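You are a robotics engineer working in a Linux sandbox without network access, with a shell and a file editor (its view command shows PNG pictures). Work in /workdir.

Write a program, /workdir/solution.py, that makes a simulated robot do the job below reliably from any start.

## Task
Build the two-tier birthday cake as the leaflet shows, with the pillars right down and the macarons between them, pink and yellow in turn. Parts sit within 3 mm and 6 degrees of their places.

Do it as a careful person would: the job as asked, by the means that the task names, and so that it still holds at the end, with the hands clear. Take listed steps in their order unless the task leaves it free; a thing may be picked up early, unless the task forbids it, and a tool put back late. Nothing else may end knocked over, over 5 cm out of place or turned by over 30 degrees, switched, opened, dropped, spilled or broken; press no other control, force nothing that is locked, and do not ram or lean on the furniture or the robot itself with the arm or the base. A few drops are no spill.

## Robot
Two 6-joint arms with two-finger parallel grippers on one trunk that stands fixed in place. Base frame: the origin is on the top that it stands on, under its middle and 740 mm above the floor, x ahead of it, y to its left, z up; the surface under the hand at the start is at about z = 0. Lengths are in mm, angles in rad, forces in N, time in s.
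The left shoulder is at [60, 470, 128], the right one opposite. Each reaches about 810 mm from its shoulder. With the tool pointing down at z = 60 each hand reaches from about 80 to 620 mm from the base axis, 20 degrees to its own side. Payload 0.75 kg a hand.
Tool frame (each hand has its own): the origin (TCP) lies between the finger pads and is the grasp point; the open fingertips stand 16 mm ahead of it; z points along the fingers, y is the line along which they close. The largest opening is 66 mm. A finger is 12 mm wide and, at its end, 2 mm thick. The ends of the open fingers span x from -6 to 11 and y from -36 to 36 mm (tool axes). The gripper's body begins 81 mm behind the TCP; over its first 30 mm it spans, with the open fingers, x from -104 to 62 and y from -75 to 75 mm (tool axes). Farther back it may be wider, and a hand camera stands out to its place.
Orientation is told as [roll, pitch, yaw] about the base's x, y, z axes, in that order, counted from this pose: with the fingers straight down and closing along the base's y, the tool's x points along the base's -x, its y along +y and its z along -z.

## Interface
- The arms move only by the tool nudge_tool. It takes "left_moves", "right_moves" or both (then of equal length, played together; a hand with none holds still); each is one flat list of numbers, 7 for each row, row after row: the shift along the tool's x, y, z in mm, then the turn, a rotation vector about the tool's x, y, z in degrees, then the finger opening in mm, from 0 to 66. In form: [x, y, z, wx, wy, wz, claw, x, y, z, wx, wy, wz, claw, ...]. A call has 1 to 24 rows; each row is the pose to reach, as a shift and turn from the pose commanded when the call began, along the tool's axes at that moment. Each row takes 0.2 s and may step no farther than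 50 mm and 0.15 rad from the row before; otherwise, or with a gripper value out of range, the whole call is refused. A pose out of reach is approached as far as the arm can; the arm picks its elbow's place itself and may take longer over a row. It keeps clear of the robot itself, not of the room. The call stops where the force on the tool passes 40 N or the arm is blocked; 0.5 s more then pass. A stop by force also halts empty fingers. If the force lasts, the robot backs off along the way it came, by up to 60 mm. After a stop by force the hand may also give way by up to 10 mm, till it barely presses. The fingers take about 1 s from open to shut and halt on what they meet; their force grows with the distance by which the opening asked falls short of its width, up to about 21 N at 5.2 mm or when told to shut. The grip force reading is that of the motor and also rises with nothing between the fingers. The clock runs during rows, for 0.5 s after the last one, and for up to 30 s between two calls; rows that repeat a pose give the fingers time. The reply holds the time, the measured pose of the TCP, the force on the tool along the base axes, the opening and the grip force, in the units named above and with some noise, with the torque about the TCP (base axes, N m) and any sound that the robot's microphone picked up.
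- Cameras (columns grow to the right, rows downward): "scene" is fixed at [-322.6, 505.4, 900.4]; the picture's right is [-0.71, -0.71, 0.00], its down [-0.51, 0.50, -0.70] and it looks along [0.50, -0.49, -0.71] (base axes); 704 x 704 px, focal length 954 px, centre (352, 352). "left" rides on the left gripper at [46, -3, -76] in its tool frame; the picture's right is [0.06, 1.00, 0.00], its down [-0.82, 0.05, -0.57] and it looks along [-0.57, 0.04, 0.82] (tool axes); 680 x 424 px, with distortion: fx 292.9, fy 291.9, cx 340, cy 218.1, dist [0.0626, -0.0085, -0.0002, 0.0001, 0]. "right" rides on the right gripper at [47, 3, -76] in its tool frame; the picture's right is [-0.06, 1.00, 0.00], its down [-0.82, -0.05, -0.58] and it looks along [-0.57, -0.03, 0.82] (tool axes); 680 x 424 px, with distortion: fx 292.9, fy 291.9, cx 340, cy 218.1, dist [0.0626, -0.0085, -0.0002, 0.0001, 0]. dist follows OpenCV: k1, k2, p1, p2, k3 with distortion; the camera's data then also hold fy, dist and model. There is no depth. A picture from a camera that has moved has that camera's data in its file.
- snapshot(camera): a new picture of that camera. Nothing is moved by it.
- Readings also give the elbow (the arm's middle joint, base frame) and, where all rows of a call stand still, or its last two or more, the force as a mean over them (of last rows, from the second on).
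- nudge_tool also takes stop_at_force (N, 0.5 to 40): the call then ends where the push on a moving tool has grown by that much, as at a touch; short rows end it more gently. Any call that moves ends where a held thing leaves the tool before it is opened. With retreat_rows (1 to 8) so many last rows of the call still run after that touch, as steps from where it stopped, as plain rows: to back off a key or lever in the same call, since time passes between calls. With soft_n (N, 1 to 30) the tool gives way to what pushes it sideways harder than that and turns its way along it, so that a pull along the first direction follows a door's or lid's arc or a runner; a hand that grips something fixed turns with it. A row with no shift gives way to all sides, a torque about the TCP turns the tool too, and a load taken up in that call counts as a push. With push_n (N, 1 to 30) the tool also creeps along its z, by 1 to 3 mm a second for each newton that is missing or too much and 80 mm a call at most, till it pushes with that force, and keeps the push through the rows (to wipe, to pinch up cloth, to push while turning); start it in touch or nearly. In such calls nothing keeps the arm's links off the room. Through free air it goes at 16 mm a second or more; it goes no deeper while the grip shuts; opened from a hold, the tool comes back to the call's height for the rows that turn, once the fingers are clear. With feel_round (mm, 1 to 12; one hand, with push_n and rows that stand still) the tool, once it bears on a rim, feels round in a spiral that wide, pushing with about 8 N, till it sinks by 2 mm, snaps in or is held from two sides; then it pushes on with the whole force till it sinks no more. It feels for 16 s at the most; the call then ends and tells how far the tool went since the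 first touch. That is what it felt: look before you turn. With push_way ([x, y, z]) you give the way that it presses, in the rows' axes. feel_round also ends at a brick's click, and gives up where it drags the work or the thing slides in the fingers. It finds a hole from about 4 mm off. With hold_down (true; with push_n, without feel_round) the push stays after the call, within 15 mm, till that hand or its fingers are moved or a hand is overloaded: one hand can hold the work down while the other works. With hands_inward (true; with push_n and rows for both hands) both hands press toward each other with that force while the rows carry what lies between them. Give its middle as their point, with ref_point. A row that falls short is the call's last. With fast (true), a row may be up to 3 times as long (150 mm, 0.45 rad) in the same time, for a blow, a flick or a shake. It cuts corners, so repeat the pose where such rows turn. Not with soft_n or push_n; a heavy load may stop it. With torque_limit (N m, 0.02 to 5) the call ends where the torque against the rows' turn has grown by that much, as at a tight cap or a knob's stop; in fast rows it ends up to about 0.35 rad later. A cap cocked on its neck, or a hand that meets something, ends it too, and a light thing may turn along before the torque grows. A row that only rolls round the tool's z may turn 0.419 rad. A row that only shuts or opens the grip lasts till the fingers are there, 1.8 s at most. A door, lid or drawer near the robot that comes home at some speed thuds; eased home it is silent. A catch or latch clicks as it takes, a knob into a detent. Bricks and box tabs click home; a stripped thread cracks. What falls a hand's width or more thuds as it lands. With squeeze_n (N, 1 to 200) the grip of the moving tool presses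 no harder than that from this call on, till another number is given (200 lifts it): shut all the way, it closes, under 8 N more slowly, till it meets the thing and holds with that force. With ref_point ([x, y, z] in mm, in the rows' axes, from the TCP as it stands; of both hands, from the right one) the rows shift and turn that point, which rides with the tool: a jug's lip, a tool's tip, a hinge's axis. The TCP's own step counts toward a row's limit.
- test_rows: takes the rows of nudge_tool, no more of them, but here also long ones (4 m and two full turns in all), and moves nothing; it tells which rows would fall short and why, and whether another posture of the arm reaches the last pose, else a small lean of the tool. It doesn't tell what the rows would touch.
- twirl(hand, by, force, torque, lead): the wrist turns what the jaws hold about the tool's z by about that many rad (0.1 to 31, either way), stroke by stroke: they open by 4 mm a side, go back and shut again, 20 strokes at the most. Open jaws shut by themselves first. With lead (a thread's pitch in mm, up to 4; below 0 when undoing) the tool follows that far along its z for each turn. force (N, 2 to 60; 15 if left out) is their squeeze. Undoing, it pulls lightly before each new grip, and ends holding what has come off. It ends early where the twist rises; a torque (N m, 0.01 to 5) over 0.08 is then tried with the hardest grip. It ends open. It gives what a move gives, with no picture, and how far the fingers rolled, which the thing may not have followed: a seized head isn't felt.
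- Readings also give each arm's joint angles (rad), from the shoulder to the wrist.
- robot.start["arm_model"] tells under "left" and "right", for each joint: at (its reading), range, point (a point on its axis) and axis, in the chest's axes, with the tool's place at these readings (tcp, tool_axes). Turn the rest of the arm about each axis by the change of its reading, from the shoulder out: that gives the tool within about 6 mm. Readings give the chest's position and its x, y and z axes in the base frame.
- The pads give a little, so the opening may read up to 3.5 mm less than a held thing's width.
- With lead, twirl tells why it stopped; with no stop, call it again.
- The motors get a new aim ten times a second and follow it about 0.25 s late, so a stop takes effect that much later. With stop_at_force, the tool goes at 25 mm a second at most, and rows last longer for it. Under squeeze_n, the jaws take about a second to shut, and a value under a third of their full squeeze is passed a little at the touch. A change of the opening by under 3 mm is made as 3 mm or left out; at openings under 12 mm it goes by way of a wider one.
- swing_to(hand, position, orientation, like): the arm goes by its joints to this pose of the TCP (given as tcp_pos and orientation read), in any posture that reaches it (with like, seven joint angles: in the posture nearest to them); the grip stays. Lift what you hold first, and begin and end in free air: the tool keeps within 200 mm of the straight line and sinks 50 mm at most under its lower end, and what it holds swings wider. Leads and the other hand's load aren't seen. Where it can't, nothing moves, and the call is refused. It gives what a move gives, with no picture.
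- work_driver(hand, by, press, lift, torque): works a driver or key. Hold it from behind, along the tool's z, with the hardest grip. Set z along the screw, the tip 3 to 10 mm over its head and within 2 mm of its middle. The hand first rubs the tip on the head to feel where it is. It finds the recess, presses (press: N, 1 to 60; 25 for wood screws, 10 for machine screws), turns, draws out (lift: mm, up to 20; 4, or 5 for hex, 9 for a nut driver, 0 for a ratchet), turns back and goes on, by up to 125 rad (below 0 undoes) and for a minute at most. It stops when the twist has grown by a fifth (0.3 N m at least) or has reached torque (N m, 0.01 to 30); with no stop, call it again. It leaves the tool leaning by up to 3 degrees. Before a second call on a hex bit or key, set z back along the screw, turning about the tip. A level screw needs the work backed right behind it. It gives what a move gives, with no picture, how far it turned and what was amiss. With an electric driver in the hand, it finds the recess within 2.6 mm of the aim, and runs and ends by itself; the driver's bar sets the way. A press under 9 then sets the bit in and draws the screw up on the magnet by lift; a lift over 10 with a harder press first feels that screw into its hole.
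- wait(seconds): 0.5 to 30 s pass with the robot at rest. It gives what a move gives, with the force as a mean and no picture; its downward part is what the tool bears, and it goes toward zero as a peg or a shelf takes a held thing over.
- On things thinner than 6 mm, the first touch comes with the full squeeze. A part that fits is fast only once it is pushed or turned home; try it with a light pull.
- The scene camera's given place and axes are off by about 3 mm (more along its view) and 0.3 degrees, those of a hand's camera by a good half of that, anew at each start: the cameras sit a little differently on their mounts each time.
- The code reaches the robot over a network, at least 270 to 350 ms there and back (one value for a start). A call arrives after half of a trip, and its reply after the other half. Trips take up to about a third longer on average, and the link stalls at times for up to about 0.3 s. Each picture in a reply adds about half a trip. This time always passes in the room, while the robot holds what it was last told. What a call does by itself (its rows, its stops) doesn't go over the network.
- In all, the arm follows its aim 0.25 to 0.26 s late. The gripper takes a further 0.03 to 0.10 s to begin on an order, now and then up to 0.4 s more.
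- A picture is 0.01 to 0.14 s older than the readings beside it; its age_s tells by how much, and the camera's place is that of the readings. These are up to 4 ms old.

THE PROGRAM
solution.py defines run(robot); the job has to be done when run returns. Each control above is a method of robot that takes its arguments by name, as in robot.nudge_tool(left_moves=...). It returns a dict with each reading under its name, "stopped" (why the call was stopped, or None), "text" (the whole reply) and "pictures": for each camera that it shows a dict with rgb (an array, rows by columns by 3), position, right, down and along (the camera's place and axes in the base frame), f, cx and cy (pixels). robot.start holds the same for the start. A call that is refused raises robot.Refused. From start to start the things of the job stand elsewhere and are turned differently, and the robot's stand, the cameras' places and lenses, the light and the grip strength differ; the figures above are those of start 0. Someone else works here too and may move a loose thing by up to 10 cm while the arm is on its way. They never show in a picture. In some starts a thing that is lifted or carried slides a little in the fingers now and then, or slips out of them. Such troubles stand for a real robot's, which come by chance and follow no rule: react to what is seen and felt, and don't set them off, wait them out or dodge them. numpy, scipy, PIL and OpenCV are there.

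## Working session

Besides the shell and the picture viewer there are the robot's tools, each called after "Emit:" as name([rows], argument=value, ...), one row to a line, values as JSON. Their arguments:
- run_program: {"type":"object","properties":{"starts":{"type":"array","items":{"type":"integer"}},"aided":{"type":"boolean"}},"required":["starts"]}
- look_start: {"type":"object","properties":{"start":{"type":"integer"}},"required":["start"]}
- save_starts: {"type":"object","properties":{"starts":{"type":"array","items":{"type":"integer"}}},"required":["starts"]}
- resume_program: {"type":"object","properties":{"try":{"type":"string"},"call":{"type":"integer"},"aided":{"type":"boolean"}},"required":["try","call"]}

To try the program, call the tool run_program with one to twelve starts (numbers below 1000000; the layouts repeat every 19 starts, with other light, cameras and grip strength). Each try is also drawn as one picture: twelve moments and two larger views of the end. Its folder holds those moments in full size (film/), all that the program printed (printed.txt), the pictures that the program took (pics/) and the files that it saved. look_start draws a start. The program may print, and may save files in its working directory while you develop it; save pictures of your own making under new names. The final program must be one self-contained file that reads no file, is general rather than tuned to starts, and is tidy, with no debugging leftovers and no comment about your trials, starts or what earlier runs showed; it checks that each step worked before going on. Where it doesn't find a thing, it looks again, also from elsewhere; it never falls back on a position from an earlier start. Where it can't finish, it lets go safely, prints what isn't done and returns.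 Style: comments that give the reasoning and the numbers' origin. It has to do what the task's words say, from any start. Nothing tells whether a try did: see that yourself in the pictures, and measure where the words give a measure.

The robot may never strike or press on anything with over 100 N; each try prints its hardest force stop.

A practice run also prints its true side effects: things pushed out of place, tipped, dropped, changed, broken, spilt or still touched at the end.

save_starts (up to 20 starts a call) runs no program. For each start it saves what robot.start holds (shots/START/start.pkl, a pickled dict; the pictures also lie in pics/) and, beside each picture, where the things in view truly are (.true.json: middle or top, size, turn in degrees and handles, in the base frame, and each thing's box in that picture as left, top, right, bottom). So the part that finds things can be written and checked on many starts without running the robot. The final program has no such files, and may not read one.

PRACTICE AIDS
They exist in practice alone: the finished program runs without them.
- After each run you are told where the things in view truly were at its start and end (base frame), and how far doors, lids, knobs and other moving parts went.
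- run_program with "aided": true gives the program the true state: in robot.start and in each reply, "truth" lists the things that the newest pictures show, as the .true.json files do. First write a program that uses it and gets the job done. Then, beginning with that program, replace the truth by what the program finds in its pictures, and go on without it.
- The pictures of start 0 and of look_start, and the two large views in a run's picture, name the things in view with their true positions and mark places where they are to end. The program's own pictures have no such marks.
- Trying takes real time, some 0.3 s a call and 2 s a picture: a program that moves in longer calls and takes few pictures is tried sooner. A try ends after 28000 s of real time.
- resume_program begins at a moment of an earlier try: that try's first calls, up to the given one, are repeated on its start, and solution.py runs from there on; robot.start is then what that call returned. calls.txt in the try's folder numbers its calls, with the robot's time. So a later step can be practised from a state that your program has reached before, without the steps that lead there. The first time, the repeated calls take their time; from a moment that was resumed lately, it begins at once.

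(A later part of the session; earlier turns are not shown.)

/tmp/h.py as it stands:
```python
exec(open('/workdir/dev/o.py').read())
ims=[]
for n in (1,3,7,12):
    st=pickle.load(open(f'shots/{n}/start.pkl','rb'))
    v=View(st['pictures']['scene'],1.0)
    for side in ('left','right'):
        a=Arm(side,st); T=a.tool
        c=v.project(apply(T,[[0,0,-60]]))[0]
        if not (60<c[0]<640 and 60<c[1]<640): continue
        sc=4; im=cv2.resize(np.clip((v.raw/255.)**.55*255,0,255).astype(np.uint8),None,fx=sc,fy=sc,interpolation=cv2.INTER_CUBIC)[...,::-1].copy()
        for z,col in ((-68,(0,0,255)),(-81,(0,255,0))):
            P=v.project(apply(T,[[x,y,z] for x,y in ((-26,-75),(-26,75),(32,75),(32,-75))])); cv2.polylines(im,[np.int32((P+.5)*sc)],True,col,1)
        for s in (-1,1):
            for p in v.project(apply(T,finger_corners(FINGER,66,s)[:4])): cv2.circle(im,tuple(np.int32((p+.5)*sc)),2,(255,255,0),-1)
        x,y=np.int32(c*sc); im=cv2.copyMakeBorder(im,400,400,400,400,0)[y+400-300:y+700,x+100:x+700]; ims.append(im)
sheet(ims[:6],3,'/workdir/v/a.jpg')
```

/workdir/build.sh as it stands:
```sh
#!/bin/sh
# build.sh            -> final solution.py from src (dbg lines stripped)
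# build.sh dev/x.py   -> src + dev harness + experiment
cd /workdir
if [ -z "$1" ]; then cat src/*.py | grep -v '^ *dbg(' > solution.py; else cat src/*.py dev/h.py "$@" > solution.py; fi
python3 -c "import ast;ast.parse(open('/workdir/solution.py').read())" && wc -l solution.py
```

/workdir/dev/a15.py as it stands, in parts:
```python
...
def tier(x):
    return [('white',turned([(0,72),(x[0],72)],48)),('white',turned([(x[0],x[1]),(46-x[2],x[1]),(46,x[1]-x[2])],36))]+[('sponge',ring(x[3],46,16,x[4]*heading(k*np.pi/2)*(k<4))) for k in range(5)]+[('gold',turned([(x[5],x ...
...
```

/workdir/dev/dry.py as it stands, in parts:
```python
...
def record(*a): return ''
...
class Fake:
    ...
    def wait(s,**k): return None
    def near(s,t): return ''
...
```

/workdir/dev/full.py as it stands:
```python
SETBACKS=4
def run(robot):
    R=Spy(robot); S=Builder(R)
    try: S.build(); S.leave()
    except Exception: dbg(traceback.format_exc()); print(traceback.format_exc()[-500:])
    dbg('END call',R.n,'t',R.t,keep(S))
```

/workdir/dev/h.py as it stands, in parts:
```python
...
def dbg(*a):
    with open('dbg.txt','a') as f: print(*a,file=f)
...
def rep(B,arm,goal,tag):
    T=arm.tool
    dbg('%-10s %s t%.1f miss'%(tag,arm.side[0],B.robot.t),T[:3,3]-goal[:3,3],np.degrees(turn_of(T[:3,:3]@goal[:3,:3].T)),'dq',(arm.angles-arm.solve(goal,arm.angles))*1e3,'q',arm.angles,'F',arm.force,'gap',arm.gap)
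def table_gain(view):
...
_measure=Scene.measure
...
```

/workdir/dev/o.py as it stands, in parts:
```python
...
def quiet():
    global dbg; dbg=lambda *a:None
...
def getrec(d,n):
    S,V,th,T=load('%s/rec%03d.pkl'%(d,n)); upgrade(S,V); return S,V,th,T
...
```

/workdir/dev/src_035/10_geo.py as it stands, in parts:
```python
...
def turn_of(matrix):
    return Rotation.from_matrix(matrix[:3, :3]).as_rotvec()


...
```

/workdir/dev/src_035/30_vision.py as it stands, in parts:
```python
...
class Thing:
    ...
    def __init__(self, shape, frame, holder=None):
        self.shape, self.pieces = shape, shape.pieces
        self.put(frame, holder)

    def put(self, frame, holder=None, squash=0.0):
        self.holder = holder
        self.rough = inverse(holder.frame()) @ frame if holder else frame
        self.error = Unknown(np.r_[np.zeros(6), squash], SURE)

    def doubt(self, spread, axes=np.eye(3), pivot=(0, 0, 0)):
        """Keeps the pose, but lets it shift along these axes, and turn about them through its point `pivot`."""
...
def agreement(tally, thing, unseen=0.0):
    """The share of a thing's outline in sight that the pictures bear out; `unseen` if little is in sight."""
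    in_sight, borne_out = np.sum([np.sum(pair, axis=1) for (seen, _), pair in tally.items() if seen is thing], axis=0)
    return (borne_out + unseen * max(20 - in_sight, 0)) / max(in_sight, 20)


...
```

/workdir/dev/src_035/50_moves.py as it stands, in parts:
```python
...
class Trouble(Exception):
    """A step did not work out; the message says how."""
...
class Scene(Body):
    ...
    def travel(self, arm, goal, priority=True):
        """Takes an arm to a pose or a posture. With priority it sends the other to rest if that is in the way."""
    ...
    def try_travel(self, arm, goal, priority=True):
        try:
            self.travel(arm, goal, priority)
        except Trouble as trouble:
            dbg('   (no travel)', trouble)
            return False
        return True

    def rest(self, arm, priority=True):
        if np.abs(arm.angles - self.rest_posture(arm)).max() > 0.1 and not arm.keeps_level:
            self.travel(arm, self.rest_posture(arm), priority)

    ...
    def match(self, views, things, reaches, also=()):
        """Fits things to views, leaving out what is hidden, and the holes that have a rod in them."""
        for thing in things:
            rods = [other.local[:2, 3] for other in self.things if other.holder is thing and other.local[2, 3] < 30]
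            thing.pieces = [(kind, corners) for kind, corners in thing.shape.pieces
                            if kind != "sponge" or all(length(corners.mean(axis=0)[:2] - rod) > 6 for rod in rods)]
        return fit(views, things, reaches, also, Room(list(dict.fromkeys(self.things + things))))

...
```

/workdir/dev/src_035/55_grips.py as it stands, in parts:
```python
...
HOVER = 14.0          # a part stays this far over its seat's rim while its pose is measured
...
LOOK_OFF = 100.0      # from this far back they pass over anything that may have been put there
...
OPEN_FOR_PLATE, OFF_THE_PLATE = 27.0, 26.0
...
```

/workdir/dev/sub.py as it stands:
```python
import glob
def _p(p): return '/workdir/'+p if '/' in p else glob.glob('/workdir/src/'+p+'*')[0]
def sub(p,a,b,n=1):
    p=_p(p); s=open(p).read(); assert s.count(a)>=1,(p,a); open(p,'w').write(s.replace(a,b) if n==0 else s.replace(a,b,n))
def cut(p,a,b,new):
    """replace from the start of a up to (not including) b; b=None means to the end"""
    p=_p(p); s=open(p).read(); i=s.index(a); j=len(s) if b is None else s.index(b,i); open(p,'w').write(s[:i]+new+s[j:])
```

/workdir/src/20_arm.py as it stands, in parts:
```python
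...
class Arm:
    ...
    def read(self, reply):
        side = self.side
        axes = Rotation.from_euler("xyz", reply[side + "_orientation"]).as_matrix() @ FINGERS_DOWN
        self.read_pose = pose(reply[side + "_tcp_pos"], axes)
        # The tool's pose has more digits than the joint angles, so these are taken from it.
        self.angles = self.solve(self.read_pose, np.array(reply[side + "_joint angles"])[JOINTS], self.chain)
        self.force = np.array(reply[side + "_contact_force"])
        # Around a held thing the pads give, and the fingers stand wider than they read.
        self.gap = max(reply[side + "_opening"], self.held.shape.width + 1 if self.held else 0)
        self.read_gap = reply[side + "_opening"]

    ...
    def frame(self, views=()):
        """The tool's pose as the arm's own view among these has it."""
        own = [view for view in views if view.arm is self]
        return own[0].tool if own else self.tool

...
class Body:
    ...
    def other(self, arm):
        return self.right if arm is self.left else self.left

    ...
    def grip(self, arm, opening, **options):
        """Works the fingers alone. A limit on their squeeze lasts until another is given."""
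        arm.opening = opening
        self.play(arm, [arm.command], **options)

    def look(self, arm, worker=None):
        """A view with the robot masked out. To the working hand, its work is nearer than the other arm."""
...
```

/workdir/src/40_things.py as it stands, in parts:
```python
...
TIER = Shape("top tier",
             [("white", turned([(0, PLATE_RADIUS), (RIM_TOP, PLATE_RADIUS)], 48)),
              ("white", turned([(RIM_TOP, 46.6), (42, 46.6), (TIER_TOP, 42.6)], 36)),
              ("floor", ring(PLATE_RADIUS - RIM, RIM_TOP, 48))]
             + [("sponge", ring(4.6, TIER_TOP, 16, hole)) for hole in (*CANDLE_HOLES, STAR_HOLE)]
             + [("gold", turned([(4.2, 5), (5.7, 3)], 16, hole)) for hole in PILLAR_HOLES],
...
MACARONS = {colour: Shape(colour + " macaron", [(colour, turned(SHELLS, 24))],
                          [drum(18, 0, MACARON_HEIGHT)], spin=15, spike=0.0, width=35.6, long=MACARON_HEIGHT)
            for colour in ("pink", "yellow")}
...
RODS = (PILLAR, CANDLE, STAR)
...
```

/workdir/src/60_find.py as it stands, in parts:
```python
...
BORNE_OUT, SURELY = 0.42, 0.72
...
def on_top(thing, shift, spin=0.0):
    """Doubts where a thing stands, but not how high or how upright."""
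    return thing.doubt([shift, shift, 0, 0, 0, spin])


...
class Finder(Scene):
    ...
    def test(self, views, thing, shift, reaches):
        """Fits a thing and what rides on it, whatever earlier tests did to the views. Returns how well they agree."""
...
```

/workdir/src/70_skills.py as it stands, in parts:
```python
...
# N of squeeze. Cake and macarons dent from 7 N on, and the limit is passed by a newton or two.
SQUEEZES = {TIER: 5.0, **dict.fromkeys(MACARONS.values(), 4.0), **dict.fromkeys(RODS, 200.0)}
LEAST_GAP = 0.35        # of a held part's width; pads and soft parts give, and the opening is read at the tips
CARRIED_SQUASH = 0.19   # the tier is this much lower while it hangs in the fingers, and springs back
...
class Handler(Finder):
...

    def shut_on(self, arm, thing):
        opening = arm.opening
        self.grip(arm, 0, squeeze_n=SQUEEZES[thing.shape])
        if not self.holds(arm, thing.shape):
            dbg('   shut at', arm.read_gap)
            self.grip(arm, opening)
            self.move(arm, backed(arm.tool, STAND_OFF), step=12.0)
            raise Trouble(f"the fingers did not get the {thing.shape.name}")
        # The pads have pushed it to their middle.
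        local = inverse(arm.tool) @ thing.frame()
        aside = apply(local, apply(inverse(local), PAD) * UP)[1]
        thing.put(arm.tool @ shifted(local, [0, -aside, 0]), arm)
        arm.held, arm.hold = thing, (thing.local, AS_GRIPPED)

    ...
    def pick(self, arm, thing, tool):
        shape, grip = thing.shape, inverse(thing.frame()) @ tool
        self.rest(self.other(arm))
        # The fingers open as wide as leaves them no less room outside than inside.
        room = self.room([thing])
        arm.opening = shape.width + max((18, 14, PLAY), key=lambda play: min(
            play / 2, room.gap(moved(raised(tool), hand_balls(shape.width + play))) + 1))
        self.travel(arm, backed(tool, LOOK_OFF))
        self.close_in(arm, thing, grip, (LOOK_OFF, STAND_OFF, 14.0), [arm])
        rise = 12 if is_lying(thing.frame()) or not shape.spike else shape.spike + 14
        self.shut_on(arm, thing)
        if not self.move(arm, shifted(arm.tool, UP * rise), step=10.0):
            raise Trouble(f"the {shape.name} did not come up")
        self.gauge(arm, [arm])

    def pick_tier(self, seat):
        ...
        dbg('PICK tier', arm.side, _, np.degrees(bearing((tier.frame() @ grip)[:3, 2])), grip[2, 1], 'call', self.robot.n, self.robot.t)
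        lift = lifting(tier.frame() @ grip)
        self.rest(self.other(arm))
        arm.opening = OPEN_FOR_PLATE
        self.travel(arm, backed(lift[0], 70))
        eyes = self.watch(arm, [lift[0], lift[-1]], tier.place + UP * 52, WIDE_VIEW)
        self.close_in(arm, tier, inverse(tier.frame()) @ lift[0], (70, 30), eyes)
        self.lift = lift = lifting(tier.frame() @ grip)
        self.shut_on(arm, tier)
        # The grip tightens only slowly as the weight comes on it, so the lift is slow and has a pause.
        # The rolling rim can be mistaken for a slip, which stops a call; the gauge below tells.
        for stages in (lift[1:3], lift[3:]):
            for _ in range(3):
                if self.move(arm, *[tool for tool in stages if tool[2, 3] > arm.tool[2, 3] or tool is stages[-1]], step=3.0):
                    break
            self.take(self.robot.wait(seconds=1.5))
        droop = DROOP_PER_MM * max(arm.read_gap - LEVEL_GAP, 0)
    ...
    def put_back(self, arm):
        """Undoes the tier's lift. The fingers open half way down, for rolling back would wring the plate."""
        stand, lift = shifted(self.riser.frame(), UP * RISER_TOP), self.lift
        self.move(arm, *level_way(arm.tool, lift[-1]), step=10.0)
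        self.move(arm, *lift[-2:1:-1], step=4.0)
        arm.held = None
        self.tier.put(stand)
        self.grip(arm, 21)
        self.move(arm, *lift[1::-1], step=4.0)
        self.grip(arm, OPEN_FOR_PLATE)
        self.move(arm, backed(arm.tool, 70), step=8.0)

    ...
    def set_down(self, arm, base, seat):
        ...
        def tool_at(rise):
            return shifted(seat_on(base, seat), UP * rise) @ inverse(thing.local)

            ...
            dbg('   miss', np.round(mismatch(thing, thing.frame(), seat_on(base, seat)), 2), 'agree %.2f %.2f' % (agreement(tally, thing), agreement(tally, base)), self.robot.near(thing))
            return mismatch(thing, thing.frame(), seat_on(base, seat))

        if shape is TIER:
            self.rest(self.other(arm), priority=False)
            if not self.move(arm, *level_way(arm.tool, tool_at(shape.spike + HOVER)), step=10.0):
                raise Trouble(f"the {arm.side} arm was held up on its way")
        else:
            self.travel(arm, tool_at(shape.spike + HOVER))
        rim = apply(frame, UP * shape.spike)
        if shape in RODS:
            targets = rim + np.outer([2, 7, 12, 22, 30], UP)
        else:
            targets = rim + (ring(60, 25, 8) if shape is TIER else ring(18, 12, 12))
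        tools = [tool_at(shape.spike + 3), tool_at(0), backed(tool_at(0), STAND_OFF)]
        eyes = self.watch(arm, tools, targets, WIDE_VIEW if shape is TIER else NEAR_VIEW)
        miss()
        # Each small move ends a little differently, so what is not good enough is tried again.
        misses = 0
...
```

```bash
cd /workdir && ls runs/039_start60 | grep -v 'png\|pkl\|jpg'; sed -n 50,75p runs/039_start60/calls.txt | cut -c1-260; python3 - <<'E'
import re,glob
for d in sorted(glob.glob('/workdir/runs/03[35]_*')):
    t=open(d+'/dbg.txt').read(); o={}
    for blk in t.split('PICK ')[1:]:
        h=blk.split('\n')[0].replace('pink ','').replace('yellow ','').split()
        g=re.findall(r'gap ([\d.]+)',blk.split('=== ')[0])
        if g: o.setdefault(h[0]+' '+h[1][0],[]).append(g[0])
    print(d[-11:],' | '.join(k+' '+' '.join(v) for k,v in sorted(o.items(),reverse=True)))
E
```

```text
calls.txt
dbg.txt
film
pics
printed.txt
solution.py
50 109.7 s nudge_tool
51 110.0 s snapshot
52 143.8 s nudge_tool
53 147.8 s nudge_tool
54 148.8 s nudge_tool
55 149.1 s snapshot
56 149.6 s snapshot
57 151.6 s nudge_tool
58 151.8 s snapshot
59 152.3 s snapshot
60 154.7 s nudge_tool
61 156.7 s nudge_tool
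62 160.4 s nudge_tool
63 162.7 s wait
64 166.1 s nudge_tool
65 169.3 s nudge_tool
66 171.6 s wait
67 174.2 s nudge_tool
68 179.1 s nudge_tool
69 180.3 s nudge_tool
70 183.3 s nudge_tool
71 184.5 s nudge_tool
72 187.6 s nudge_tool
73 188.9 s wait
74 192.8 s nudge_tool
75 196.9 s nudge_tool
033_start39 tier r 12.6 | pillar l 14.5 14.6 14.6 14.6 | macaron r 34.9 35.0 35.0 34.5 | macaron l 35.5
033_start44 pillar l 14.8 14.8
033_start45 pillar l 14.7 14.7 14.7
033_start47 tier r 9.8 | star l 5.5 | pillar l 14.5 14.5 14.4 14.5 | macaron r 34.9 35.0 35.1 | macaron l 35.4 34.8 | candle l 8.5 8.5 8.5 8.5
033_start48 tier r 10.7 | star l 5.5 | pillar l 14.8 14.5 14.5 14.5 | macaron r 34.8 35.4 35.4 | macaron l 35.1 | candle r 8.4 | candle l 8.7 8.7 8.7
033_start50 tier r 10.3 | star l 5.5 | pillar l 14.5 14.5 14.5 14.6 | macaron r 34.7 34.7 34.7 35.2 34.8 | candle r 8.4 | candle l 8.5 8.5 8.5
033_start51 tier r 13.6 | pillar l 14.8 14.8 14.8 14.8 | macaron r 34.8 34.8 34.8 34.8 | macaron l 35.2
033_start52 tier r 10.6 | star l 5.5 | pillar l 14.4 14.4 14.4 14.4 | macaron r 34.8 35.3 35.0 35.0 | candle r 8.4 | candle l 8.4 8.4 8.4
033_start54 tier r 13.3 | star l 5.8 | pillar l 14.7 14.7 14.7 14.7 | macaron r 35.0 35.0 34.7 | macaron l 34.7 | candle l 8.6 8.6 8.3 8.6
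033_start56 tier r 11.7 | star r 5.5 | star l 5.5 | pillar l 14.6 14.6 14.6 14.6 | macaron r 34.6 35.4 34.6 34.6 | candle r 8.6 | candle l 8.6 8.6 8.6 8.6
035_start57 tier r 10.6 | star l 5.7 | pillar l 14.6 14.6 14.6 14.6 | macaron r 35.0 35.1 35.1 35.0 | macaron l 35.1 | candle l 8.5 8.5 8.5
035_start58 tier r 10.6 | star l 5.8 | pillar l 14.4 14.4 14.4 14.4 | macaron r 34.9 34.9 34.9 | candle l 12.8 8.3 8.6 8.6
035_start59 tier r 10.3 | star r 5.7 | pillar l 14.4 14.4 14.4 14.6 | macaron r 35.0 34.8 35.5 35.3 | candle r 12.7 | candle l 8.6 8.6 8.6
035_start60 tier r 13.4 | star l 5.7 | pillar l 14.7 14.7 14.7 14.7 | macaron r 34.9 35.1 35.1 | macaron l 35.1 34.9 35.1 35.1 | candle l 8.6 8.6 8.6
035_start61 tier r 10.2 | star l 5.6 | pillar l 14.6 14.6 14.6 14.6 | macaron r 35.0 35.3 35.3 | macaron l 35.0 | candle l 8.4 8.4 8.4 8.4
035_start62 tier r 18.3 | pillar l 14.7 14.7 14.7 14.7 | macaron r 34.9 34.9 34.6
035_start63 tier r 12.5 | star l 5.5 | pillar l 14.5 14.5 14.5 14.5 | macaron r 34.8 35.2 35.2 | macaron l 35.2 | candle r 8.5 | candle l 8.5 8.5 8.5 8.5
035_start64 tier r 10.9 | star l 5.4 | pillar l 14.3 14.3 14.6 14.3 | macaron r 35.0 34.7 34.7 | macaron l 34.7 35.4 | candle l 8.5 8.5 8.5 8.5
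035_start65 tier r 10.7 | star l 5.5 | pillar l 14.4 14.4 14.4 14.4 | macaron r 34.8 34.8 34.8 | macaron l 34.8 | candle r 8.5 | candle l 8.5 8.5 8.5 8.5
035_start68 tier r 10.8 | star l 5.4 | pillar l 14.4 14.4 14.4 14.4 | macaron r 34.8 34.8 34.8 | macaron l 34.8 | candle l 8.4 8.4 8.4 8.4
035_start70 tier r 12.2 | star l 5.5 | pillar l 14.4 14.4 14.4 14.4 | macaron r 34.8 34.4 34.8 | candle r 8.5 | candle l 6.7 8.5 8.5 8.5
035_start72 tier r 12.6 | star l 5.8 | pillar l 14.6 14.6 14.6 14.6 | macaron r 35.2 34.8 34.6 35.0 34.8 | candle r 8.6 | candle l 8.6 8.6 8.6 8.6
```

```bash
cd /workdir && cat > dev/e24.py <<'E'
def run(robot):
    out=[]
    for sq in (200,5,10):
        for side in ('left','right'):
            o=robot.nudge_tool(**{side+'_moves':[0,0,0,0,0,0,0]},squeeze_n=sq)
            o2=robot.wait(seconds=1.0)
            out.append('%s%d %.1f/%.1f %.1f/%.1f'%(side[0],sq,o[side+'_opening'],o[side+'_gripper_force'],o2[side+'_opening'],o2[side+'_gripper_force']))
            robot.nudge_tool(**{side+'_moves':[0,0,0,0,0,0,20]})
    dbg(' | '.join(out))
E
./build.sh dev/e24.py
```

```text
2254 solution.py
```

Emit:
run_program(starts=[60,62,51,64,61,65], aided=true)

```text
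start 60: the program ran to its end; ended at 30 s after 18 calls; force stops 0; side effects: none; picture: runs/040_start60/film.png
truly, at the start (base frame, mm): large blue cake middle [328.0, 19.0, 35.0], turned -87.0 degrees; white cake pillar middle [191.0, 356.0, 59.0], turned -99.0 degrees; white cake pillar middle [184.0, 312.0, 59.0], turned -99.0 degrees; white cake pillar middle [176.0, 267.0, 59.0], turned -99.0 degrees; white cake pillar middle [169.0, 223.0, 59.0], turned -99.0 degrees; pink macaron middle [94.0, -97.0, 11.0], turned -152.0 degrees; yellow macaron middle [136.0, -255.0, 11.0], turned -123.0 degrees; pink macaron middle [268.0, -364.0, 11.0], turned -86.0 degrees; yellow macaron middle [210.0, -200.0, 11.0], turned -115.0 degrees; small white cake middle [315.0, -212.0, 69.0], turned -92.0 degrees; red candle middle [290.0, 344.0, 45.0], turned -90.0 degrees; red candle middle [291.0, 304.0, 45.0], turned -90.0 degrees; red candle middle [291.0, 224.0, 45.0], turned -90.0 degrees; red candle middle [291.0, 184.0, 45.0], turned -90.0 degrees; gold star topper middle [433.0, 282.0, 6.0], turned -87.0 degrees; candle block middle [291.0, 264.0, 13.0], turned -90.0 degrees
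truly, at the end (base frame, mm): large blue cake middle [328.0, 19.0, 35.0], turned -87.0 degrees; white cake pillar middle [191.0, 356.0, 59.0], turned -99.0 degrees; white cake pillar middle [184.0, 312.0, 59.0], turned -99.0 degrees; white cake pillar middle [176.0, 267.0, 59.0], turned -99.0 degrees; white cake pillar middle [169.0, 223.0, 59.0], turned -99.0 degrees; pink macaron middle [94.0, -97.0, 11.0], turned -152.0 degrees; yellow macaron middle [136.0, -255.0, 11.0], turned -123.0 degrees; pink macaron middle [268.0, -364.0, 11.0], turned -86.0 degrees; yellow macaron middle [210.0, -200.0, 11.0], turned -115.0 degrees; small white cake middle [315.0, -212.0, 69.0], turned -92.0 degrees; red candle middle [290.0, 344.0, 45.0], turned -90.0 degrees; red candle middle [291.0, 304.0, 45.0], turned -90.0 degrees; red candle middle [291.0, 224.0, 45.0], turned -90.0 degrees; red candle middle [291.0, 184.0, 45.0], turned -90.0 degrees; gold star topper middle [433.0, 282.0, 6.0], turned -87.0 degrees; candle block middle [291.0, 264.0, 13.0], turned -90.0 degrees

start 62: the program ran to its end; ended at 31 s after 18 calls; force stops 0; side effects: none; picture: runs/040_start62/film.png
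truly, at the start (base frame, mm): large blue cake middle [223.0, 12.0, 35.0], turned -90.0 degrees; white cake pillar middle [133.0, 321.0, 59.0], turned -60.0 degrees; white cake pillar middle [156.0, 282.0, 59.0], turned -60.0 degrees; white cake pillar middle [179.0, 243.0, 59.0], turned -60.0 degrees; white cake pillar middle [202.0, 204.0, 59.0], turned -60.0 degrees; pink macaron middle [119.0, -168.0, 11.0], turned -81.0 degrees; yellow macaron middle [236.0, -153.0, 11.0], turned 92.0 degrees; pink macaron middle [61.0, -297.0, 11.0], turned -10.0 degrees; yellow macaron middle [289.0, -360.0, 11.0], turned -66.0 degrees; small white cake middle [277.0, -246.0, 69.0], turned -93.0 degrees; red candle middle [283.0, 365.0, 45.0], turned -85.0 degrees; red candle middle [286.0, 326.0, 45.0], turned -85.0 degrees; red candle middle [293.0, 246.0, 45.0], turned -85.0 degrees; red candle middle [297.0, 206.0, 45.0], turned -85.0 degrees; gold star topper middle [393.0, 118.0, 6.0], turned -39.0 degrees; cake leaflet middle [544.0, -50.0, 133.0], turned -89.0 degrees
truly, at the end (base frame, mm): large blue cake middle [223.0, 12.0, 35.0], turned -90.0 degrees; white cake pillar middle [133.0, 321.0, 59.0], turned -60.0 degrees; white cake pillar middle [156.0, 282.0, 59.0], turned -60.0 degrees; white cake pillar middle [179.0, 243.0, 59.0], turned -60.0 degrees; white cake pillar middle [202.0, 204.0, 59.0], turned -60.0 degrees; pink macaron middle [119.0, -168.0, 11.0], turned -81.0 degrees; yellow macaron middle [236.0, -153.0, 11.0], turned 92.0 degrees; pink macaron middle [61.0, -297.0, 11.0], turned -10.0 degrees; yellow macaron middle [289.0, -360.0, 11.0], turned -66.0 degrees; small white cake middle [277.0, -246.0, 69.0], turned -93.0 degrees; red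 candle middle [283.0, 365.0, 45.0], turned -85.0 degrees; red candle middle [286.0, 326.0, 45.0], turned -85.0 degrees; red candle middle [293.0, 246.0, 45.0], turned -85.0 degrees; red candle middle [297.0, 206.0, 45.0], turned -85.0 degrees; gold star topper middle [393.0, 118.0, 6.0], turned -39.0 degrees; cake leaflet middle [544.0, -50.0, 133.0], turned -89.0 degrees

start 51: the program ran to its end; ended at 31 s after 18 calls; force stops 0; side effects: none; picture: runs/040_start51/film.png
truly, at the start (base frame, mm): large blue cake middle [318.0, -31.0, 35.0], turned -88.0 degrees; white cake pillar middle [307.0, 279.0, 59.0], turned -91.0 degrees; white cake pillar middle [306.0, 234.0, 59.0], turned -91.0 degrees; white cake pillar middle [306.0, 189.0, 59.0], turned -91.0 degrees; white cake pillar middle [306.0, 144.0, 59.0], turned -91.0 degrees; pink macaron middle [150.0, -185.0, 11.0], turned 150.0 degrees; yellow macaron middle [265.0, -229.0, 11.0], turned -77.0 degrees; yellow macaron middle [170.0, -331.0, 11.0], turned -119.0 degrees; small white cake middle [381.0, -314.0, 69.0], turned -97.0 degrees; red candle middle [495.0, 287.0, 45.0], turned -107.0 degrees; red candle middle [483.0, 249.0, 45.0], turned -107.0 degrees; red candle middle [459.0, 173.0, 45.0], turned -107.0 degrees; red candle middle [448.0, 134.0, 45.0], turned -107.0 degrees; gold star topper middle [127.0, 231.0, 6.0], turned 136.0 degrees; pillar block middle [306.0, 211.0, 18.0], turned -91.0 degrees; candle block middle [471.0, 211.0, 13.0], turned -107.0 degrees
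truly, at the end (base frame, mm): large blue cake middle [318.0, -31.0, 35.0], turned -88.0 degrees; white cake pillar middle [307.0, 279.0, 59.0], turned -91.0 degrees; white cake pillar middle [306.0, 234.0, 59.0], turned -91.0 degrees; white cake pillar middle [306.0, 189.0, 59.0], turned -91.0 degrees; white cake pillar middle [306.0, 144.0, 59.0], turned -91.0 degrees; pink macaron middle [150.0, -185.0, 11.0], turned 150.0 degrees; yellow macaron middle [265.0, -229.0, 11.0], turned -77.0 degrees; yellow macaron middle [170.0, -331.0, 11.0], turned -119.0 degrees; small white cake middle [381.0, -314.0, 69.0], turned -97.0 degrees; red candle middle [495.0, 287.0, 45.0], turned -107.0 degrees; red candle middle [483.0, 249.0, 45.0], turned -107.0 degrees; red candle middle [459.0, 173.0, 45.0], turned -107.0 degrees; red candle middle [448.0, 134.0, 45.0], turned -107.0 degrees; gold star topper middle [127.0, 231.0, 6.0], turned 136.0 degrees; pillar block middle [306.0, 211.0, 18.0], turned -91.0 degrees; candle block middle [471.0, 211.0, 13.0], turned -107.0 degrees

start 64: the program ran to its end; ended at 30 s after 18 calls; force stops 0; side effects: none; picture: runs/040_start64/film.png
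truly, at the start (base frame, mm): large blue cake middle [243.0, 63.0, 35.0], turned -94.0 degrees; white cake pillar middle [182.0, 365.0, 59.0], turned -74.0 degrees; white cake pillar middle [194.0, 321.0, 59.0], turned -74.0 degrees; white cake pillar middle [206.0, 278.0, 59.0], turned -74.0 degrees; white cake pillar middle [218.0, 235.0, 59.0], turned -74.0 degrees; pink macaron middle [146.0, -119.0, 11.0], turned -65.0 degrees; yellow macaron middle [210.0, -155.0, 11.0], turned -82.0 degrees; pink macaron middle [260.0, -353.0, 11.0], turned -49.0 degrees; yellow macaron middle [146.0, -215.0, 11.0], turned -157.0 degrees; small white cake middle [329.0, -174.0, 69.0], turned -70.0 degrees; red candle middle [337.0, 417.0, 45.0], turned -95.0 degrees; red candle middle [334.0, 377.0, 45.0], turned -95.0 degrees; red candle middle [327.0, 297.0, 45.0], turned -95.0 degrees; red candle middle [323.0, 257.0, 45.0], turned -95.0 degrees; gold star topper middle [429.0, 378.0, 6.0], turned -177.0 degrees; candle block middle [330.0, 337.0, 13.0], turned -95.0 degrees
truly, at the end (base frame, mm): large blue cake middle [243.0, 63.0, 35.0], turned -94.0 degrees; white cake pillar middle [182.0, 365.0, 59.0], turned -74.0 degrees; white cake pillar middle [194.0, 321.0, 59.0], turned -74.0 degrees; white cake pillar middle [206.0, 278.0, 59.0], turned -74.0 degrees; white cake pillar middle [218.0, 235.0, 59.0], turned -74.0 degrees; pink macaron middle [146.0, -119.0, 11.0], turned -65.0 degrees; yellow macaron middle [210.0, -155.0, 11.0], turned -82.0 degrees; pink macaron middle [260.0, -353.0, 11.0], turned -49.0 degrees; yellow macaron middle [146.0, -215.0, 11.0], turned -157.0 degrees; small white cake middle [329.0, -174.0, 69.0], turned -70.0 degrees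; red candle middle [337.0, 417.0, 45.0], turned -95.0 degrees; red candle middle [334.0, 377.0, 45.0], turned -95.0 degrees; red candle middle [327.0, 297.0, 45.0], turned -95.0 degrees; red candle middle [323.0, 257.0, 45.0], turned -95.0 degrees; gold star topper middle [429.0, 378.0, 6.0], turned -177.0 degrees; candle block middle [330.0, 337.0, 13.0], turned -95.0 degrees

start 61: the program ran to its end; ended at 32 s after 18 calls; force stops 0; side effects: none; picture: runs/040_start61/film.png
truly, at the start (base frame, mm): large blue cake middle [368.0, 6.0, 35.0], turned -96.0 degrees; white cake pillar middle [318.0, 321.0, 59.0], turned -85.0 degrees; white cake pillar middle [322.0, 276.0, 59.0], turned -85.0 degrees; white cake pillar middle [325.0, 232.0, 59.0], turned -85.0 degrees; white cake pillar middle [329.0, 187.0, 59.0], turned -85.0 degrees; pink macaron middle [137.0, -96.0, 11.0], turned -107.0 degrees; yellow macaron middle [203.0, -185.0, 11.0], turned -84.0 degrees; pink macaron middle [381.0, -388.0, 11.0], turned 115.0 degrees; yellow macaron middle [270.0, -257.0, 11.0], turned -82.0 degrees; small white cake middle [370.0, -272.0, 69.0], turned -71.0 degrees; red candle middle [422.0, 332.0, 45.0], turned -82.0 degrees; red candle middle [428.0, 293.0, 45.0], turned -82.0 degrees; red candle middle [439.0, 213.0, 45.0], turned -82.0 degrees; red candle middle [445.0, 174.0, 45.0], turned -82.0 degrees; gold star topper middle [304.0, 435.0, 6.0], turned -116.0 degrees; steel riser ring middle [370.0, -272.0, 25.0], turned -71.0 degrees
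truly, at the end (base frame, mm): large blue cake middle [368.0, 6.0, 35.0], turned -96.0 degrees; white cake pillar middle [318.0, 321.0, 59.0], turned -85.0 degrees; white cake pillar middle [322.0, 276.0, 59.0], turned -85.0 degrees; white cake pillar middle [325.0, 232.0, 59.0], turned -85.0 degrees; white cake pillar middle [329.0, 187.0, 59.0], turned -85.0 degrees; pink macaron middle [137.0, -96.0, 11.0], turned -107.0 degrees; yellow macaron middle [203.0, -185.0, 11.0], turned -84.0 degrees; pink macaron middle [381.0, -388.0, 11.0], turned 115.0 degrees; yellow macaron middle [270.0, -257.0, 11.0], turned -82.0 degrees; small white cake middle [370.0, -272.0, 69.0], turned -71.0 degrees; red candle middle [422.0, 332.0, 45.0], turned -82.0 degrees; red candle middle [428.0, 293.0, 45.0], turned -82.0 degrees; red candle middle [439.0, 213.0, 45.0], turned -82.0 degrees; red candle middle [445.0, 174.0, 45.0], turned -82.0 degrees; gold star topper middle [304.0, 435.0, 6.0], turned -116.0 degrees; steel riser ring middle [370.0, -272.0, 25.0], turned -71.0 degrees

start 65: the program ran to its end; ended at 31 s after 18 calls; force stops 0; side effects: none; picture: runs/040_start65/film.png
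truly, at the start (base frame, mm): large blue cake middle [310.0, 0.0, 35.0], turned -90.0 degrees; white cake pillar middle [169.0, 345.0, 59.0], turned -92.0 degrees; white cake pillar middle [168.0, 300.0, 59.0], turned -92.0 degrees; white cake pillar middle [166.0, 255.0, 59.0], turned -92.0 degrees; white cake pillar middle [164.0, 210.0, 59.0], turned -92.0 degrees; pink macaron middle [122.0, -129.0, 11.0], turned -169.0 degrees; yellow macaron middle [159.0, -238.0, 11.0], turned -95.0 degrees; pink macaron middle [119.0, -348.0, 11.0], turned -79.0 degrees; yellow macaron middle [210.0, -335.0, 11.0], turned -124.0 degrees; small white cake middle [329.0, -261.0, 69.0], turned -113.0 degrees; red candle middle [393.0, 324.0, 45.0], turned -117.0 degrees; red candle middle [375.0, 288.0, 45.0], turned -117.0 degrees; red candle middle [339.0, 217.0, 45.0], turned -117.0 degrees; red candle middle [321.0, 181.0, 45.0], turned -117.0 degrees; gold star topper middle [268.0, 311.0, 6.0], turned 163.0 degrees; candle block middle [357.0, 252.0, 13.0], turned -117.0 degrees
truly, at the end (base frame, mm): large blue cake middle [310.0, 0.0, 35.0], turned -90.0 degrees; white cake pillar middle [169.0, 345.0, 59.0], turned -92.0 degrees; white cake pillar middle [168.0, 300.0, 59.0], turned -92.0 degrees; white cake pillar middle [166.0, 255.0, 59.0], turned -92.0 degrees; white cake pillar middle [164.0, 210.0, 59.0], turned -92.0 degrees; pink macaron middle [122.0, -129.0, 11.0], turned -169.0 degrees; yellow macaron middle [159.0, -238.0, 11.0], turned -95.0 degrees; pink macaron middle [119.0, -348.0, 11.0], turned -79.0 degrees; yellow macaron middle [210.0, -335.0, 11.0], turned -124.0 degrees; small white cake middle [329.0, -261.0, 69.0], turned -113.0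 degrees; red candle middle [393.0, 324.0, 45.0], turned -117.0 degrees; red candle middle [375.0, 288.0, 45.0], turned -117.0 degrees; red candle middle [339.0, 217.0, 45.0], turned -117.0 degrees; red candle middle [321.0, 181.0, 45.0], turned -117.0 degrees; gold star topper middle [268.0, 311.0, 6.0], turned 163.0 degrees; candle block middle [357.0, 252.0, 13.0], turned -117.0 degrees
```

```bash
cd /workdir && grep . runs/040_*/dbg.txt
```

```text
runs/040_start51/dbg.txt:l200 0.0/16.2 0.0/15.2 | r200 0.0/15.9 0.0/16.0 | l5 0.0/3.8 0.0/4.2 | r5 0.0/3.4 0.0/3.2 | l10 0.0/4.2 0.0/4.3 | r10 0.0/4.8 0.0/4.9
runs/040_start60/dbg.txt:l200 0.0/16.8 0.0/16.4 | r200 0.0/15.5 0.0/15.4 | l5 0.0/0.1 0.0/0.1 | r5 0.0/2.8 0.0/3.1 | l10 0.0/16.5 0.0/16.5 | r10 0.0/15.2 0.0/14.6
runs/040_start61/dbg.txt:l200 0.0/25.8 0.0/25.7 | r200 0.0/24.3 0.0/24.4 | l5 0.0/18.8 0.0/19.0 | r5 0.0/18.2 0.0/18.1 | l10 0.0/1.3 0.0/1.4 | r10 0.0/6.1 0.0/6.3
runs/040_start62/dbg.txt:l200 0.0/17.2 0.0/17.5 | r200 0.0/15.2 0.0/15.8 | l5 0.0/3.3 0.0/3.5 | r5 0.0/3.8 0.0/3.2 | l10 0.0/17.2 0.0/17.6 | r10 0.0/17.4 0.0/17.2
runs/040_start64/dbg.txt:l200 0.0/25.4 0.0/25.1 | r200 0.0/24.5 0.0/23.9 | l5 0.0/18.7 0.0/18.9 | r5 0.0/18.8 0.0/18.9 | l10 0.0/3.9 0.0/4.3 | r10 0.0/5.6 0.0/5.5
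runs/040_start65/dbg.txt:l200 0.0/22.9 0.0/22.6 | r200 0.0/25.3 0.0/25.0 | l5 0.0/18.9 0.0/19.5 | r5 0.0/19.0 0.0/19.3 | l10 0.0/0.1 0.0/0.1 | r10 0.0/0.1 0.0/0.1
```

```bash
cd /workdir && grep -E 'top tier' runs/039_start63/dbg.txt | grep -v MOVED | cut -c1-150 | head -40; ls runs/039_start63/*.pkl; cat > /tmp/a.py <<'E'
exec(open('/workdir/dev/o.py').read()); quiet()
import glob
for d,n in (('/workdir/runs/039_start63',4),('/workdir/runs/039_start63',5),('/workdir/runs/039_start63',2),('/workdir/runs/039_start65',2),('/workdir/runs/039_start65',4),('/workdir/runs/039_start65',7)):
  for tilt in (0,1):
    S,V,th,T=getrec(d,n); t=th[0]
    if tilt: t.doubt([3,3,2.5,.06,.06,.03])
    ta=_measure(S,V,th,(12,7,4,2) if not tilt else (16,12,7,4,2)); print(d[-2:],n,tilt,'%.2f'%agreement(ta,t),t.place,np.degrees(turn_of(t.frame())),[(u['centre'],u['tilt']) for u in T['small white cake']])
E
OMP_NUM_THREADS=1 python3 /tmp/a.py
```

```text
      test top tier [ 389.34 -290.96   50.  ] -6 [0.83]
      test top tier [ 389.35 -290.26   50.  ] -5 [0.81]
      fit001 top tier 0.89
      fit002 top tier 0.88
!!! SETBACK 3.8 the top tier hung too far down
      test top tier [ 392.19 -290.55   50.  ] -4 [0.45]
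      test top tier [ 392.52 -290.45   50.  ] -3 [0.45]
      test top tier [ 414.41 -293.69   50.  ] -2 [0.26]
      test top tier [ 393.49 -260.91   50.  ] -1 [0.21]
      test top tier [ 397.63 -300.61   50.  ] -15 [0.18]
      fit003 top tier 0.31
!!! SETBACK 4.2 the top tier is not where it was
      test top tier [ 391.61 -291.14   50.  ] -4 [0.49]
      test top tier [ 391.64 -291.2    50.  ] -4 [0.49]
      test top tier [ 414.75 -293.55   50.  ] -4 [0.21]
      fit004 top tier 0.28
!!! SETBACK 5.0 the top tier is not where it was
      test top tier [ 390.83 -291.88   50.  ] -1 [0.47]
      test top tier [ 390.91 -291.94   50.  ] -4 [0.45]
      test top tier [ 409.13 -293.11   50.  ] -2 [0.27]
runs/039_start63/rec001.pkl
runs/039_start63/rec002.pkl
runs/039_start63/rec003.pkl
runs/039_start63/rec004.pkl
runs/039_start63/rec005.pkl
runs/039_start63/st098.pkl
runs/039_start63/st129.pkl
runs/039_start63/st162.pkl
63 4 0 0.31 [ 390.85 -290.13   50.  ] [-0.    0.   -0.18] [([385.0, -293.0, 72.0], 6)]
63 4 1 0.85 [ 389.63 -291.68   53.4 ] [-4.92  3.59 -5.08] [([385.0, -293.0, 72.0], 6)]
63 5 0 0.28 [ 391.81 -292.77   50.  ] [-0.    0.    3.02] [([385.0, -293.0, 72.0], 6)]
63 5 1 0.85 [ 389.48 -292.06   53.68] [-5.06  3.7  -4.81] [([385.0, -293.0, 72.0], 6)]
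63 2 0 0.89 [ 389.11 -289.48   50.  ] [ 0.   -0.   -5.44] [([384.0, -292.0, 69.0], 0)]
63 2 1 0.89 [ 389.07 -289.31   50.57] [ 0.07  0.03 -5.39] [([384.0, -292.0, 69.0], 0)]
65 2 0 0.86 [ 331.97 -260.28   50.  ] [  0.     0.   -22.77] [([329.0, -261.0, 69.0], 0)]
65 2 1 0.86 [ 332.01 -260.53   50.63] [ -0.18  -0.19 -22.82] [([329.0, -261.0, 69.0], 0)]
65 4 0 0.79 [ 330.32 -266.48   50.  ] [  0.     0.   -21.84] [([326.0, -266.0, 69.0], 0)]
65 4 1 0.79 [ 330.09 -266.59   48.67] [ -0.23   0.09 -22.05] [([326.0, -266.0, 69.0], 0)]
65 7 0 0.83 [ 329.44 -271.58   50.  ] [  0.    -0.   -24.05] [([327.0, -271.0, 69.0], 0)]
65 7 1 0.76 [ 329.35 -271.     47.72] [  0.14   0.21 -24.2 ] [([327.0, -271.0, 69.0], 0)]
```

```bash
cd /workdir && grep -H 'MOVED' runs/0*/dbg.txt | grep -E 'large|block|leaflet' | awk -F'by ' '{split($2,a," "); if (a[1]>8) print}' | cut -c1-140 | head -20; echo; grep -h 'Setback' runs/03[1-9]*/printed.txt | sort | uniq -c | sort -rn | head -20; grep -v MOVED runs/039_start57/dbg.txt | grep -n 'large cake\|bearings' | cut -c1-150 | head -20; sed -n 20,56p runs/039_start57/calls.txt | tr '\n' ';'
```

```text
runs/039_start57/dbg.txt:   ~~MOVED large blue cake [232.  49.  35.] by 101 call 51

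     49 Setback: the large cake is not where it was
     34 Setback: the pillar could not be aimed at its place
     16 Setback: the left arm was held up on its way
      9 Setback: the pillar is not where it was
      9 Setback: it found no way there; nothing moved
      4 Setback: the fingers do not get around the pink macaron
      4 Setback: a pillar or its place is not to be seen
      3 Setback: the top tier hung too far down
      3 Setback: the star is not where it was
      2 Setback: the top tier is not where it was
      2 Setback: the pink macaron did not come up
      2 Setback: the pillar cannot be set down as it is held
      2 Setback: the fingers did not get the candle
      2 Setback: the candle did not come up
      1 Setback: the yellow macaron is not where it was
      1 Setback: the yellow macaron is not to be seen in the fingers
      1 Setback: the yellow macaron did not come up
      1 Setback: the yellow macaron cannot be set down as it is held
      1 Setback: the pink macaron is not where it was
      1 Setback: the pink macaron is not to be seen in the fingers
22:      test large cake [262.9 -47.9  -0. ] 0 [0.77]
74:bearings rec001.pkl [0.3  0.41 0.5  0.08 0.1  0.05]
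75:      test large cake [263.36 -47.68  -0.  ] -0 [0.86]
103:      test large cake [263.36 -47.68  -0.  ] -0 [0.01]
110:      test large cake [230.78  47.2   -0.  ] 0 [0.77]
143:      test large cake [230.65  47.43  -0.  ] 0 [0.76]
183:      test large cake [230.69  47.35  -0.  ] 0 [0.75]
20 40.7 s nudge_tool;21 41.0 s snapshot;22 44.5 s nudge_tool;23 44.8 s snapshot;24 47.7 s nudge_tool;25 48.1 s snapshot;26 51.4 s nudge_tool;27 65.7 s nudge_tool;28 66.0 s snapshot;29 69.3 s nudge_tool;30 69.7 s snapshot;31 74.7 s nudge_tool;32 75.0 s snapshot;33 77.9 s nudge_tool;34 78.2 s snapshot;35 80.3 s nudge_tool;36 80.6 s snapshot;37 84.1 s nudge_tool;38 84.4 s snapshot;39 88.1 s nudge_tool;40 91.3 s nudge_tool;41 91.6 s snapshot;42 95.0 s nudge_tool;43 95.4 s snapshot;44 100.5 s nudge_tool;45 100.8 s snapshot;46 104.2 s nudge_tool;47 104.5 s snapshot;48 106.8 s nudge_tool;49 107.1 s snapshot;50 110.6 s nudge_tool;51 110.9 s snapshot;52 142.7 s nudge_tool;53 147.0 s nudge_tool;54 148.0 s nudge_tool;55 148.4 s snapshot;56 148.9 s snapshot;
```

```bash
cd /workdir && python3 - <<'E'
exec(open('/workdir/dev/sub.py').read())
sub('20_','''        self.force = np.array(reply[side + "_contact_force"])
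''','''        self.force = np.array(reply[side + "_contact_force"])
        self.squeeze = reply[side + "_gripper_force"]
''')
sub('30_','''        self.shape, self.pieces = shape, shape.pieces
''','''        self.shape, self.pieces = shape, shape.pieces
        self.may_lean = False
''')
sub('60_','''    """Doubts where a thing stands, but not how high or how upright."""
    return thing.doubt([shift, shift, 0, 0, 0, spin])
''','''    """Doubts where a thing stands, but mostly not how high or how upright."""
    lean = 0.02 * shift * (thing.may_lean and thing.holder is None)
    return thing.doubt([shift, shift, 39 * lean, lean, lean, spin])
''')
sub('70_','''        self.tier.put(stand)
''','''        self.tier.put(stand, squash=0.02)
        self.tier.may_lean = True       # the ring may have been dragged to under one of its sockets
''')
sub('70_','''    def shut_on(self, arm, thing):
        opening = arm.opening
        self.grip(arm, 0, squeeze_n=SQUEEZES[thing.shape])
''','''    def shut_on(self, arm, thing, squeeze):
        opening = arm.opening
        self.grip(arm, 0, squeeze_n=squeeze)
''')
sub('70_','''        self.shut_on(arm, thing)
''','''        self.shut_on(arm, thing, FULL_SQUEEZE if shape in RODS else MACARON_SQUEEZE)
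''')
sub('70_','''SQUEEZES = {TIER: 5.0, **dict.fromkeys(MACARONS.values(), 4.0), **dict.fromkeys(RODS, 200.0)}
''','''FULL_SQUEEZE, MACARON_SQUEEZE, TIER_SQUEEZE = 200.0, 4.0, 4.9
USUAL_STRENGTH = 20.0   # N of a gripper that is shut all the way
''')
sub('70_','''        self.rest(self.other(arm))
        arm.opening = OPEN_FOR_PLATE
''','''        self.rest(self.other(arm))
        # The tier leaves a newton between sagging and denting, and a stronger gripper passes its limit by more.
        self.grip(arm, 0, squeeze_n=FULL_SQUEEZE)
        squeeze = TIER_SQUEEZE * np.sqrt(USUAL_STRENGTH / np.clip(arm.squeeze, 15, 27))
        dbg('   strength', arm.squeeze, squeeze)
        arm.opening = OPEN_FOR_PLATE
''')
sub('70_','self.shut_on(arm, tier)','self.shut_on(arm, tier, float(squeeze))')
sub('70_','''        else:
            self.travel(arm, tool_at(shape.spike + HOVER))
        rim =''','''        else:
            # The cake may have been moved; that is seen from above all that stands on it.
            if self.try_travel(arm, tool_at(shape.spike + LOOK_OFF)):
                views = [self.look(arm, arm)]
                dbg('      high', record(self, views, [base]))
                if self.test(views, base, 3, (12, 7, 4, 2)) < 0.2:
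                    raise Trouble(f"the {base.shape.name} is not where it was")
            self.travel(arm, tool_at(shape.spike + HOVER))
        rim =''')
E
grep -n 'arm.force\|\.force' src/*.py | head; grep -h 'Setback' runs/03[3-9]*/printed.txt | grep -c 'slipped'; grep -c SLIPPED runs/035_*/dbg.txt
```

```text
src/20_arm.py:62:        self.force = np.array(reply[side + "_contact_force"])
src/70_skills.py:340:            dbg('   lowered %.1f' % rise, arm.tool[:3, 3] - tool_at(rise)[:3, 3], arm.force, self.robot.near(arm.held))
0
runs/035_start57/dbg.txt:0
runs/035_start58/dbg.txt:0
runs/035_start59/dbg.txt:2
runs/035_start60/dbg.txt:0
runs/035_start61/dbg.txt:0
runs/035_start62/dbg.txt:1
runs/035_start63/dbg.txt:0
runs/035_start64/dbg.txt:0
runs/035_start65/dbg.txt:0
runs/035_start68/dbg.txt:0
runs/035_start70/dbg.txt:2
runs/035_start72/dbg.txt:0
```

```bash
cd /workdir && python3 - <<'E'
exec(open('/workdir/dev/sub.py').read())
sub('20_','''        self.force = np.array(reply[side + "_contact_force"])
''','')
sub('70_',"arm.force, self.robot.near(arm.held))","self.robot.last[arm.side + '_contact_force'], self.robot.near(arm.held))")
sub('dev/h.py',",'F',arm.force","")
sub('70_','''            # The cake may have been moved; that is seen from above all that stands on it.
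            if self.try_travel(arm, tool_at(shape.spike + LOOK_OFF)):
                views = [self.look(arm, arm)]
                dbg('      high', record(self, views, [base]))
                if self.test(views, base, 3, (12, 7, 4, 2)) < 0.2:
                    raise Trouble(f"the {base.shape.name} is not where it was")
''','''            # The large cake may have been moved; that is seen from above all that stands on it.
            if base is self.cake and self.try_travel(arm, tool_at(shape.spike + LOOK_OFF)):
                tally = self.match([self.look(arm, arm)], [on_top(base, 3.0, 0.005)], (12, 7, 4, 2))
                dbg('      high %.2f' % agreement(tally, base, BORNE_OUT), base.error.value[:2])
                base.error.value[:] = 0
                if agreement(tally, base, BORNE_OUT) < 0.2:
                    raise Trouble("the large cake is not where it was")
''')
E
export OMP_NUM_THREADS=1 OPENBLAS_NUM_THREADS=1; ./build.sh dev/full.py; cat dev/dry.py | head -60
```

```text
2266 solution.py
"""kinematic dry run with perfect perception"""
exec(open('/workdir/dev/o.py').read())
VERB=os.environ.get('V')
NOTES=[]
def dbg(*a):
    s=' '.join(str(x) for x in a)
    if VERB: print(s)
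    if any(k in s for k in ('NO HELPER','SETBACK','STOPOVER','no travel','LOW')): NOTES.append(CUR[0]+s.strip()[:60])
    if s.startswith('=== STEP'): CUR[0]='%s:'%a[1]
    if s.startswith('PICK'): PICKS.append(a[1][:2]+a[2][0].upper()+(a[3] if a[1] in('star','candle') else a[3].split('/')[1].strip('s')) if a[0]=='PICK' else 'tier'+a[1][0].upper())
CUR=['']; PICKS=[]
def keep(S): return ''
def record(*a): return ''
def agreement(*a): return 0.9
best_agreement=agreement
class Fake:
    n=0; t=0
    class Refused(Exception): pass
    def __init__(s,start): s.start=start
    def wait(s,**k): return None
    def near(s,t): return ''
def truth_of(n):
    T={}
    for c in ('scene','left','right'):
        J=json.load(open(f'/workdir/shots/{n}/pics/000_{c}.true.json')); J=J if isinstance(J,list) else J['things']
        for t in J:
            if not any(length(np.array(u['centre'])-t['centre'])<3 for u in T.get(t['name'],[])): T.setdefault(t['name'],[]).append(t)
    for m in STARTS:
        if m%19==n and any(len(T.get(k,[]))<c for k,c in (('gold star topper',1),('cake leaflet',1),('pink macaron',2),('yellow macaron',2))):
            for k,v in getsv(m)['truth'].items():
                if len(v)>len(T.get(k,[])): T[k]=v
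    T['n']=n
    return T
LEAF={1:(542,-3),3:(507,-55),0:(461,-138),2:(571,-26),4:(532,8),5:(451,-53),6:(535,27),9:(542,150),10:(550,-40),11:(502,-91),14:(387,34),15:(519,0),17:(569,32),18:(408,103)}
class Dry(Builder):
    worst=99; rows=0; elbow=0
    def take(s,r): return r
    def check_seats(s,*a): pass
    def anchor(s,arm): arm.way=np.zeros(6); arm.command=arm.angles+arm.lead(arm.angles,arm.way)
    def follow(s,arm,legs,**o):
        qs=np.vstack([arm.paced(*l) for l in legs]); s.rows+=len(qs)+4; s.robot.n+=1; s.robot.t=round(s.rows*.2)
        arm.gap=max(arm.opening,arm.held.shape.width+1 if arm.held else 0)
        room=s.room([t for t in s.things if t is s.target or (t is s.riser and s.target is s.tier)],balls=coarse(s.balls(s.other(arm))) if not s.meeting else None)
        for q in qs:
            b=arm_balls(arm,q,arm.gap); g=room.gap(b[(b[:,3]>1.5)|(b[:,2]>9)])
            if arm is s.left: s.elbow=max(s.elbow,arm.chain(q)[1][2][1])
            if g<s.worst:
                s.worst=g; s.where=CUR[0]+sys._getframe(2).f_code.co_name
                b=b[(b[:,3]>1.5)|(b[:,2]>9)]; k=room.gaps(b).argmin(); dd=room.distances(b[k:k+1,:3])[:,0]
                s.where+='(%s %s op%.0f)'%(room.owners[dd.argmin()].shape.name if dd.min()<b[k,2] else 'top',apply(inverse(arm.truly(q)[0]),b[k,:3]).round(),arm.gap)
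        arm.angles=qs[-1]; return True
    target=None; meeting=False; where=''
    def grip(s,arm,opening,rows=1,**o):
        arm.opening=opening; arm.gap=max(opening,s.target.shape.width+1 if opening==0 else 0); arm.read_gap=s.target.shape.width*.9; s.rows+=9
    def look(s,arm):
        s.rows+=2
        class V: pass
        v=V(); v.arm=arm; v.tool=arm.tool; return v
    def measure(s,*a,**k): return None
    def gauge(s,arm,eyes,others=()):
```

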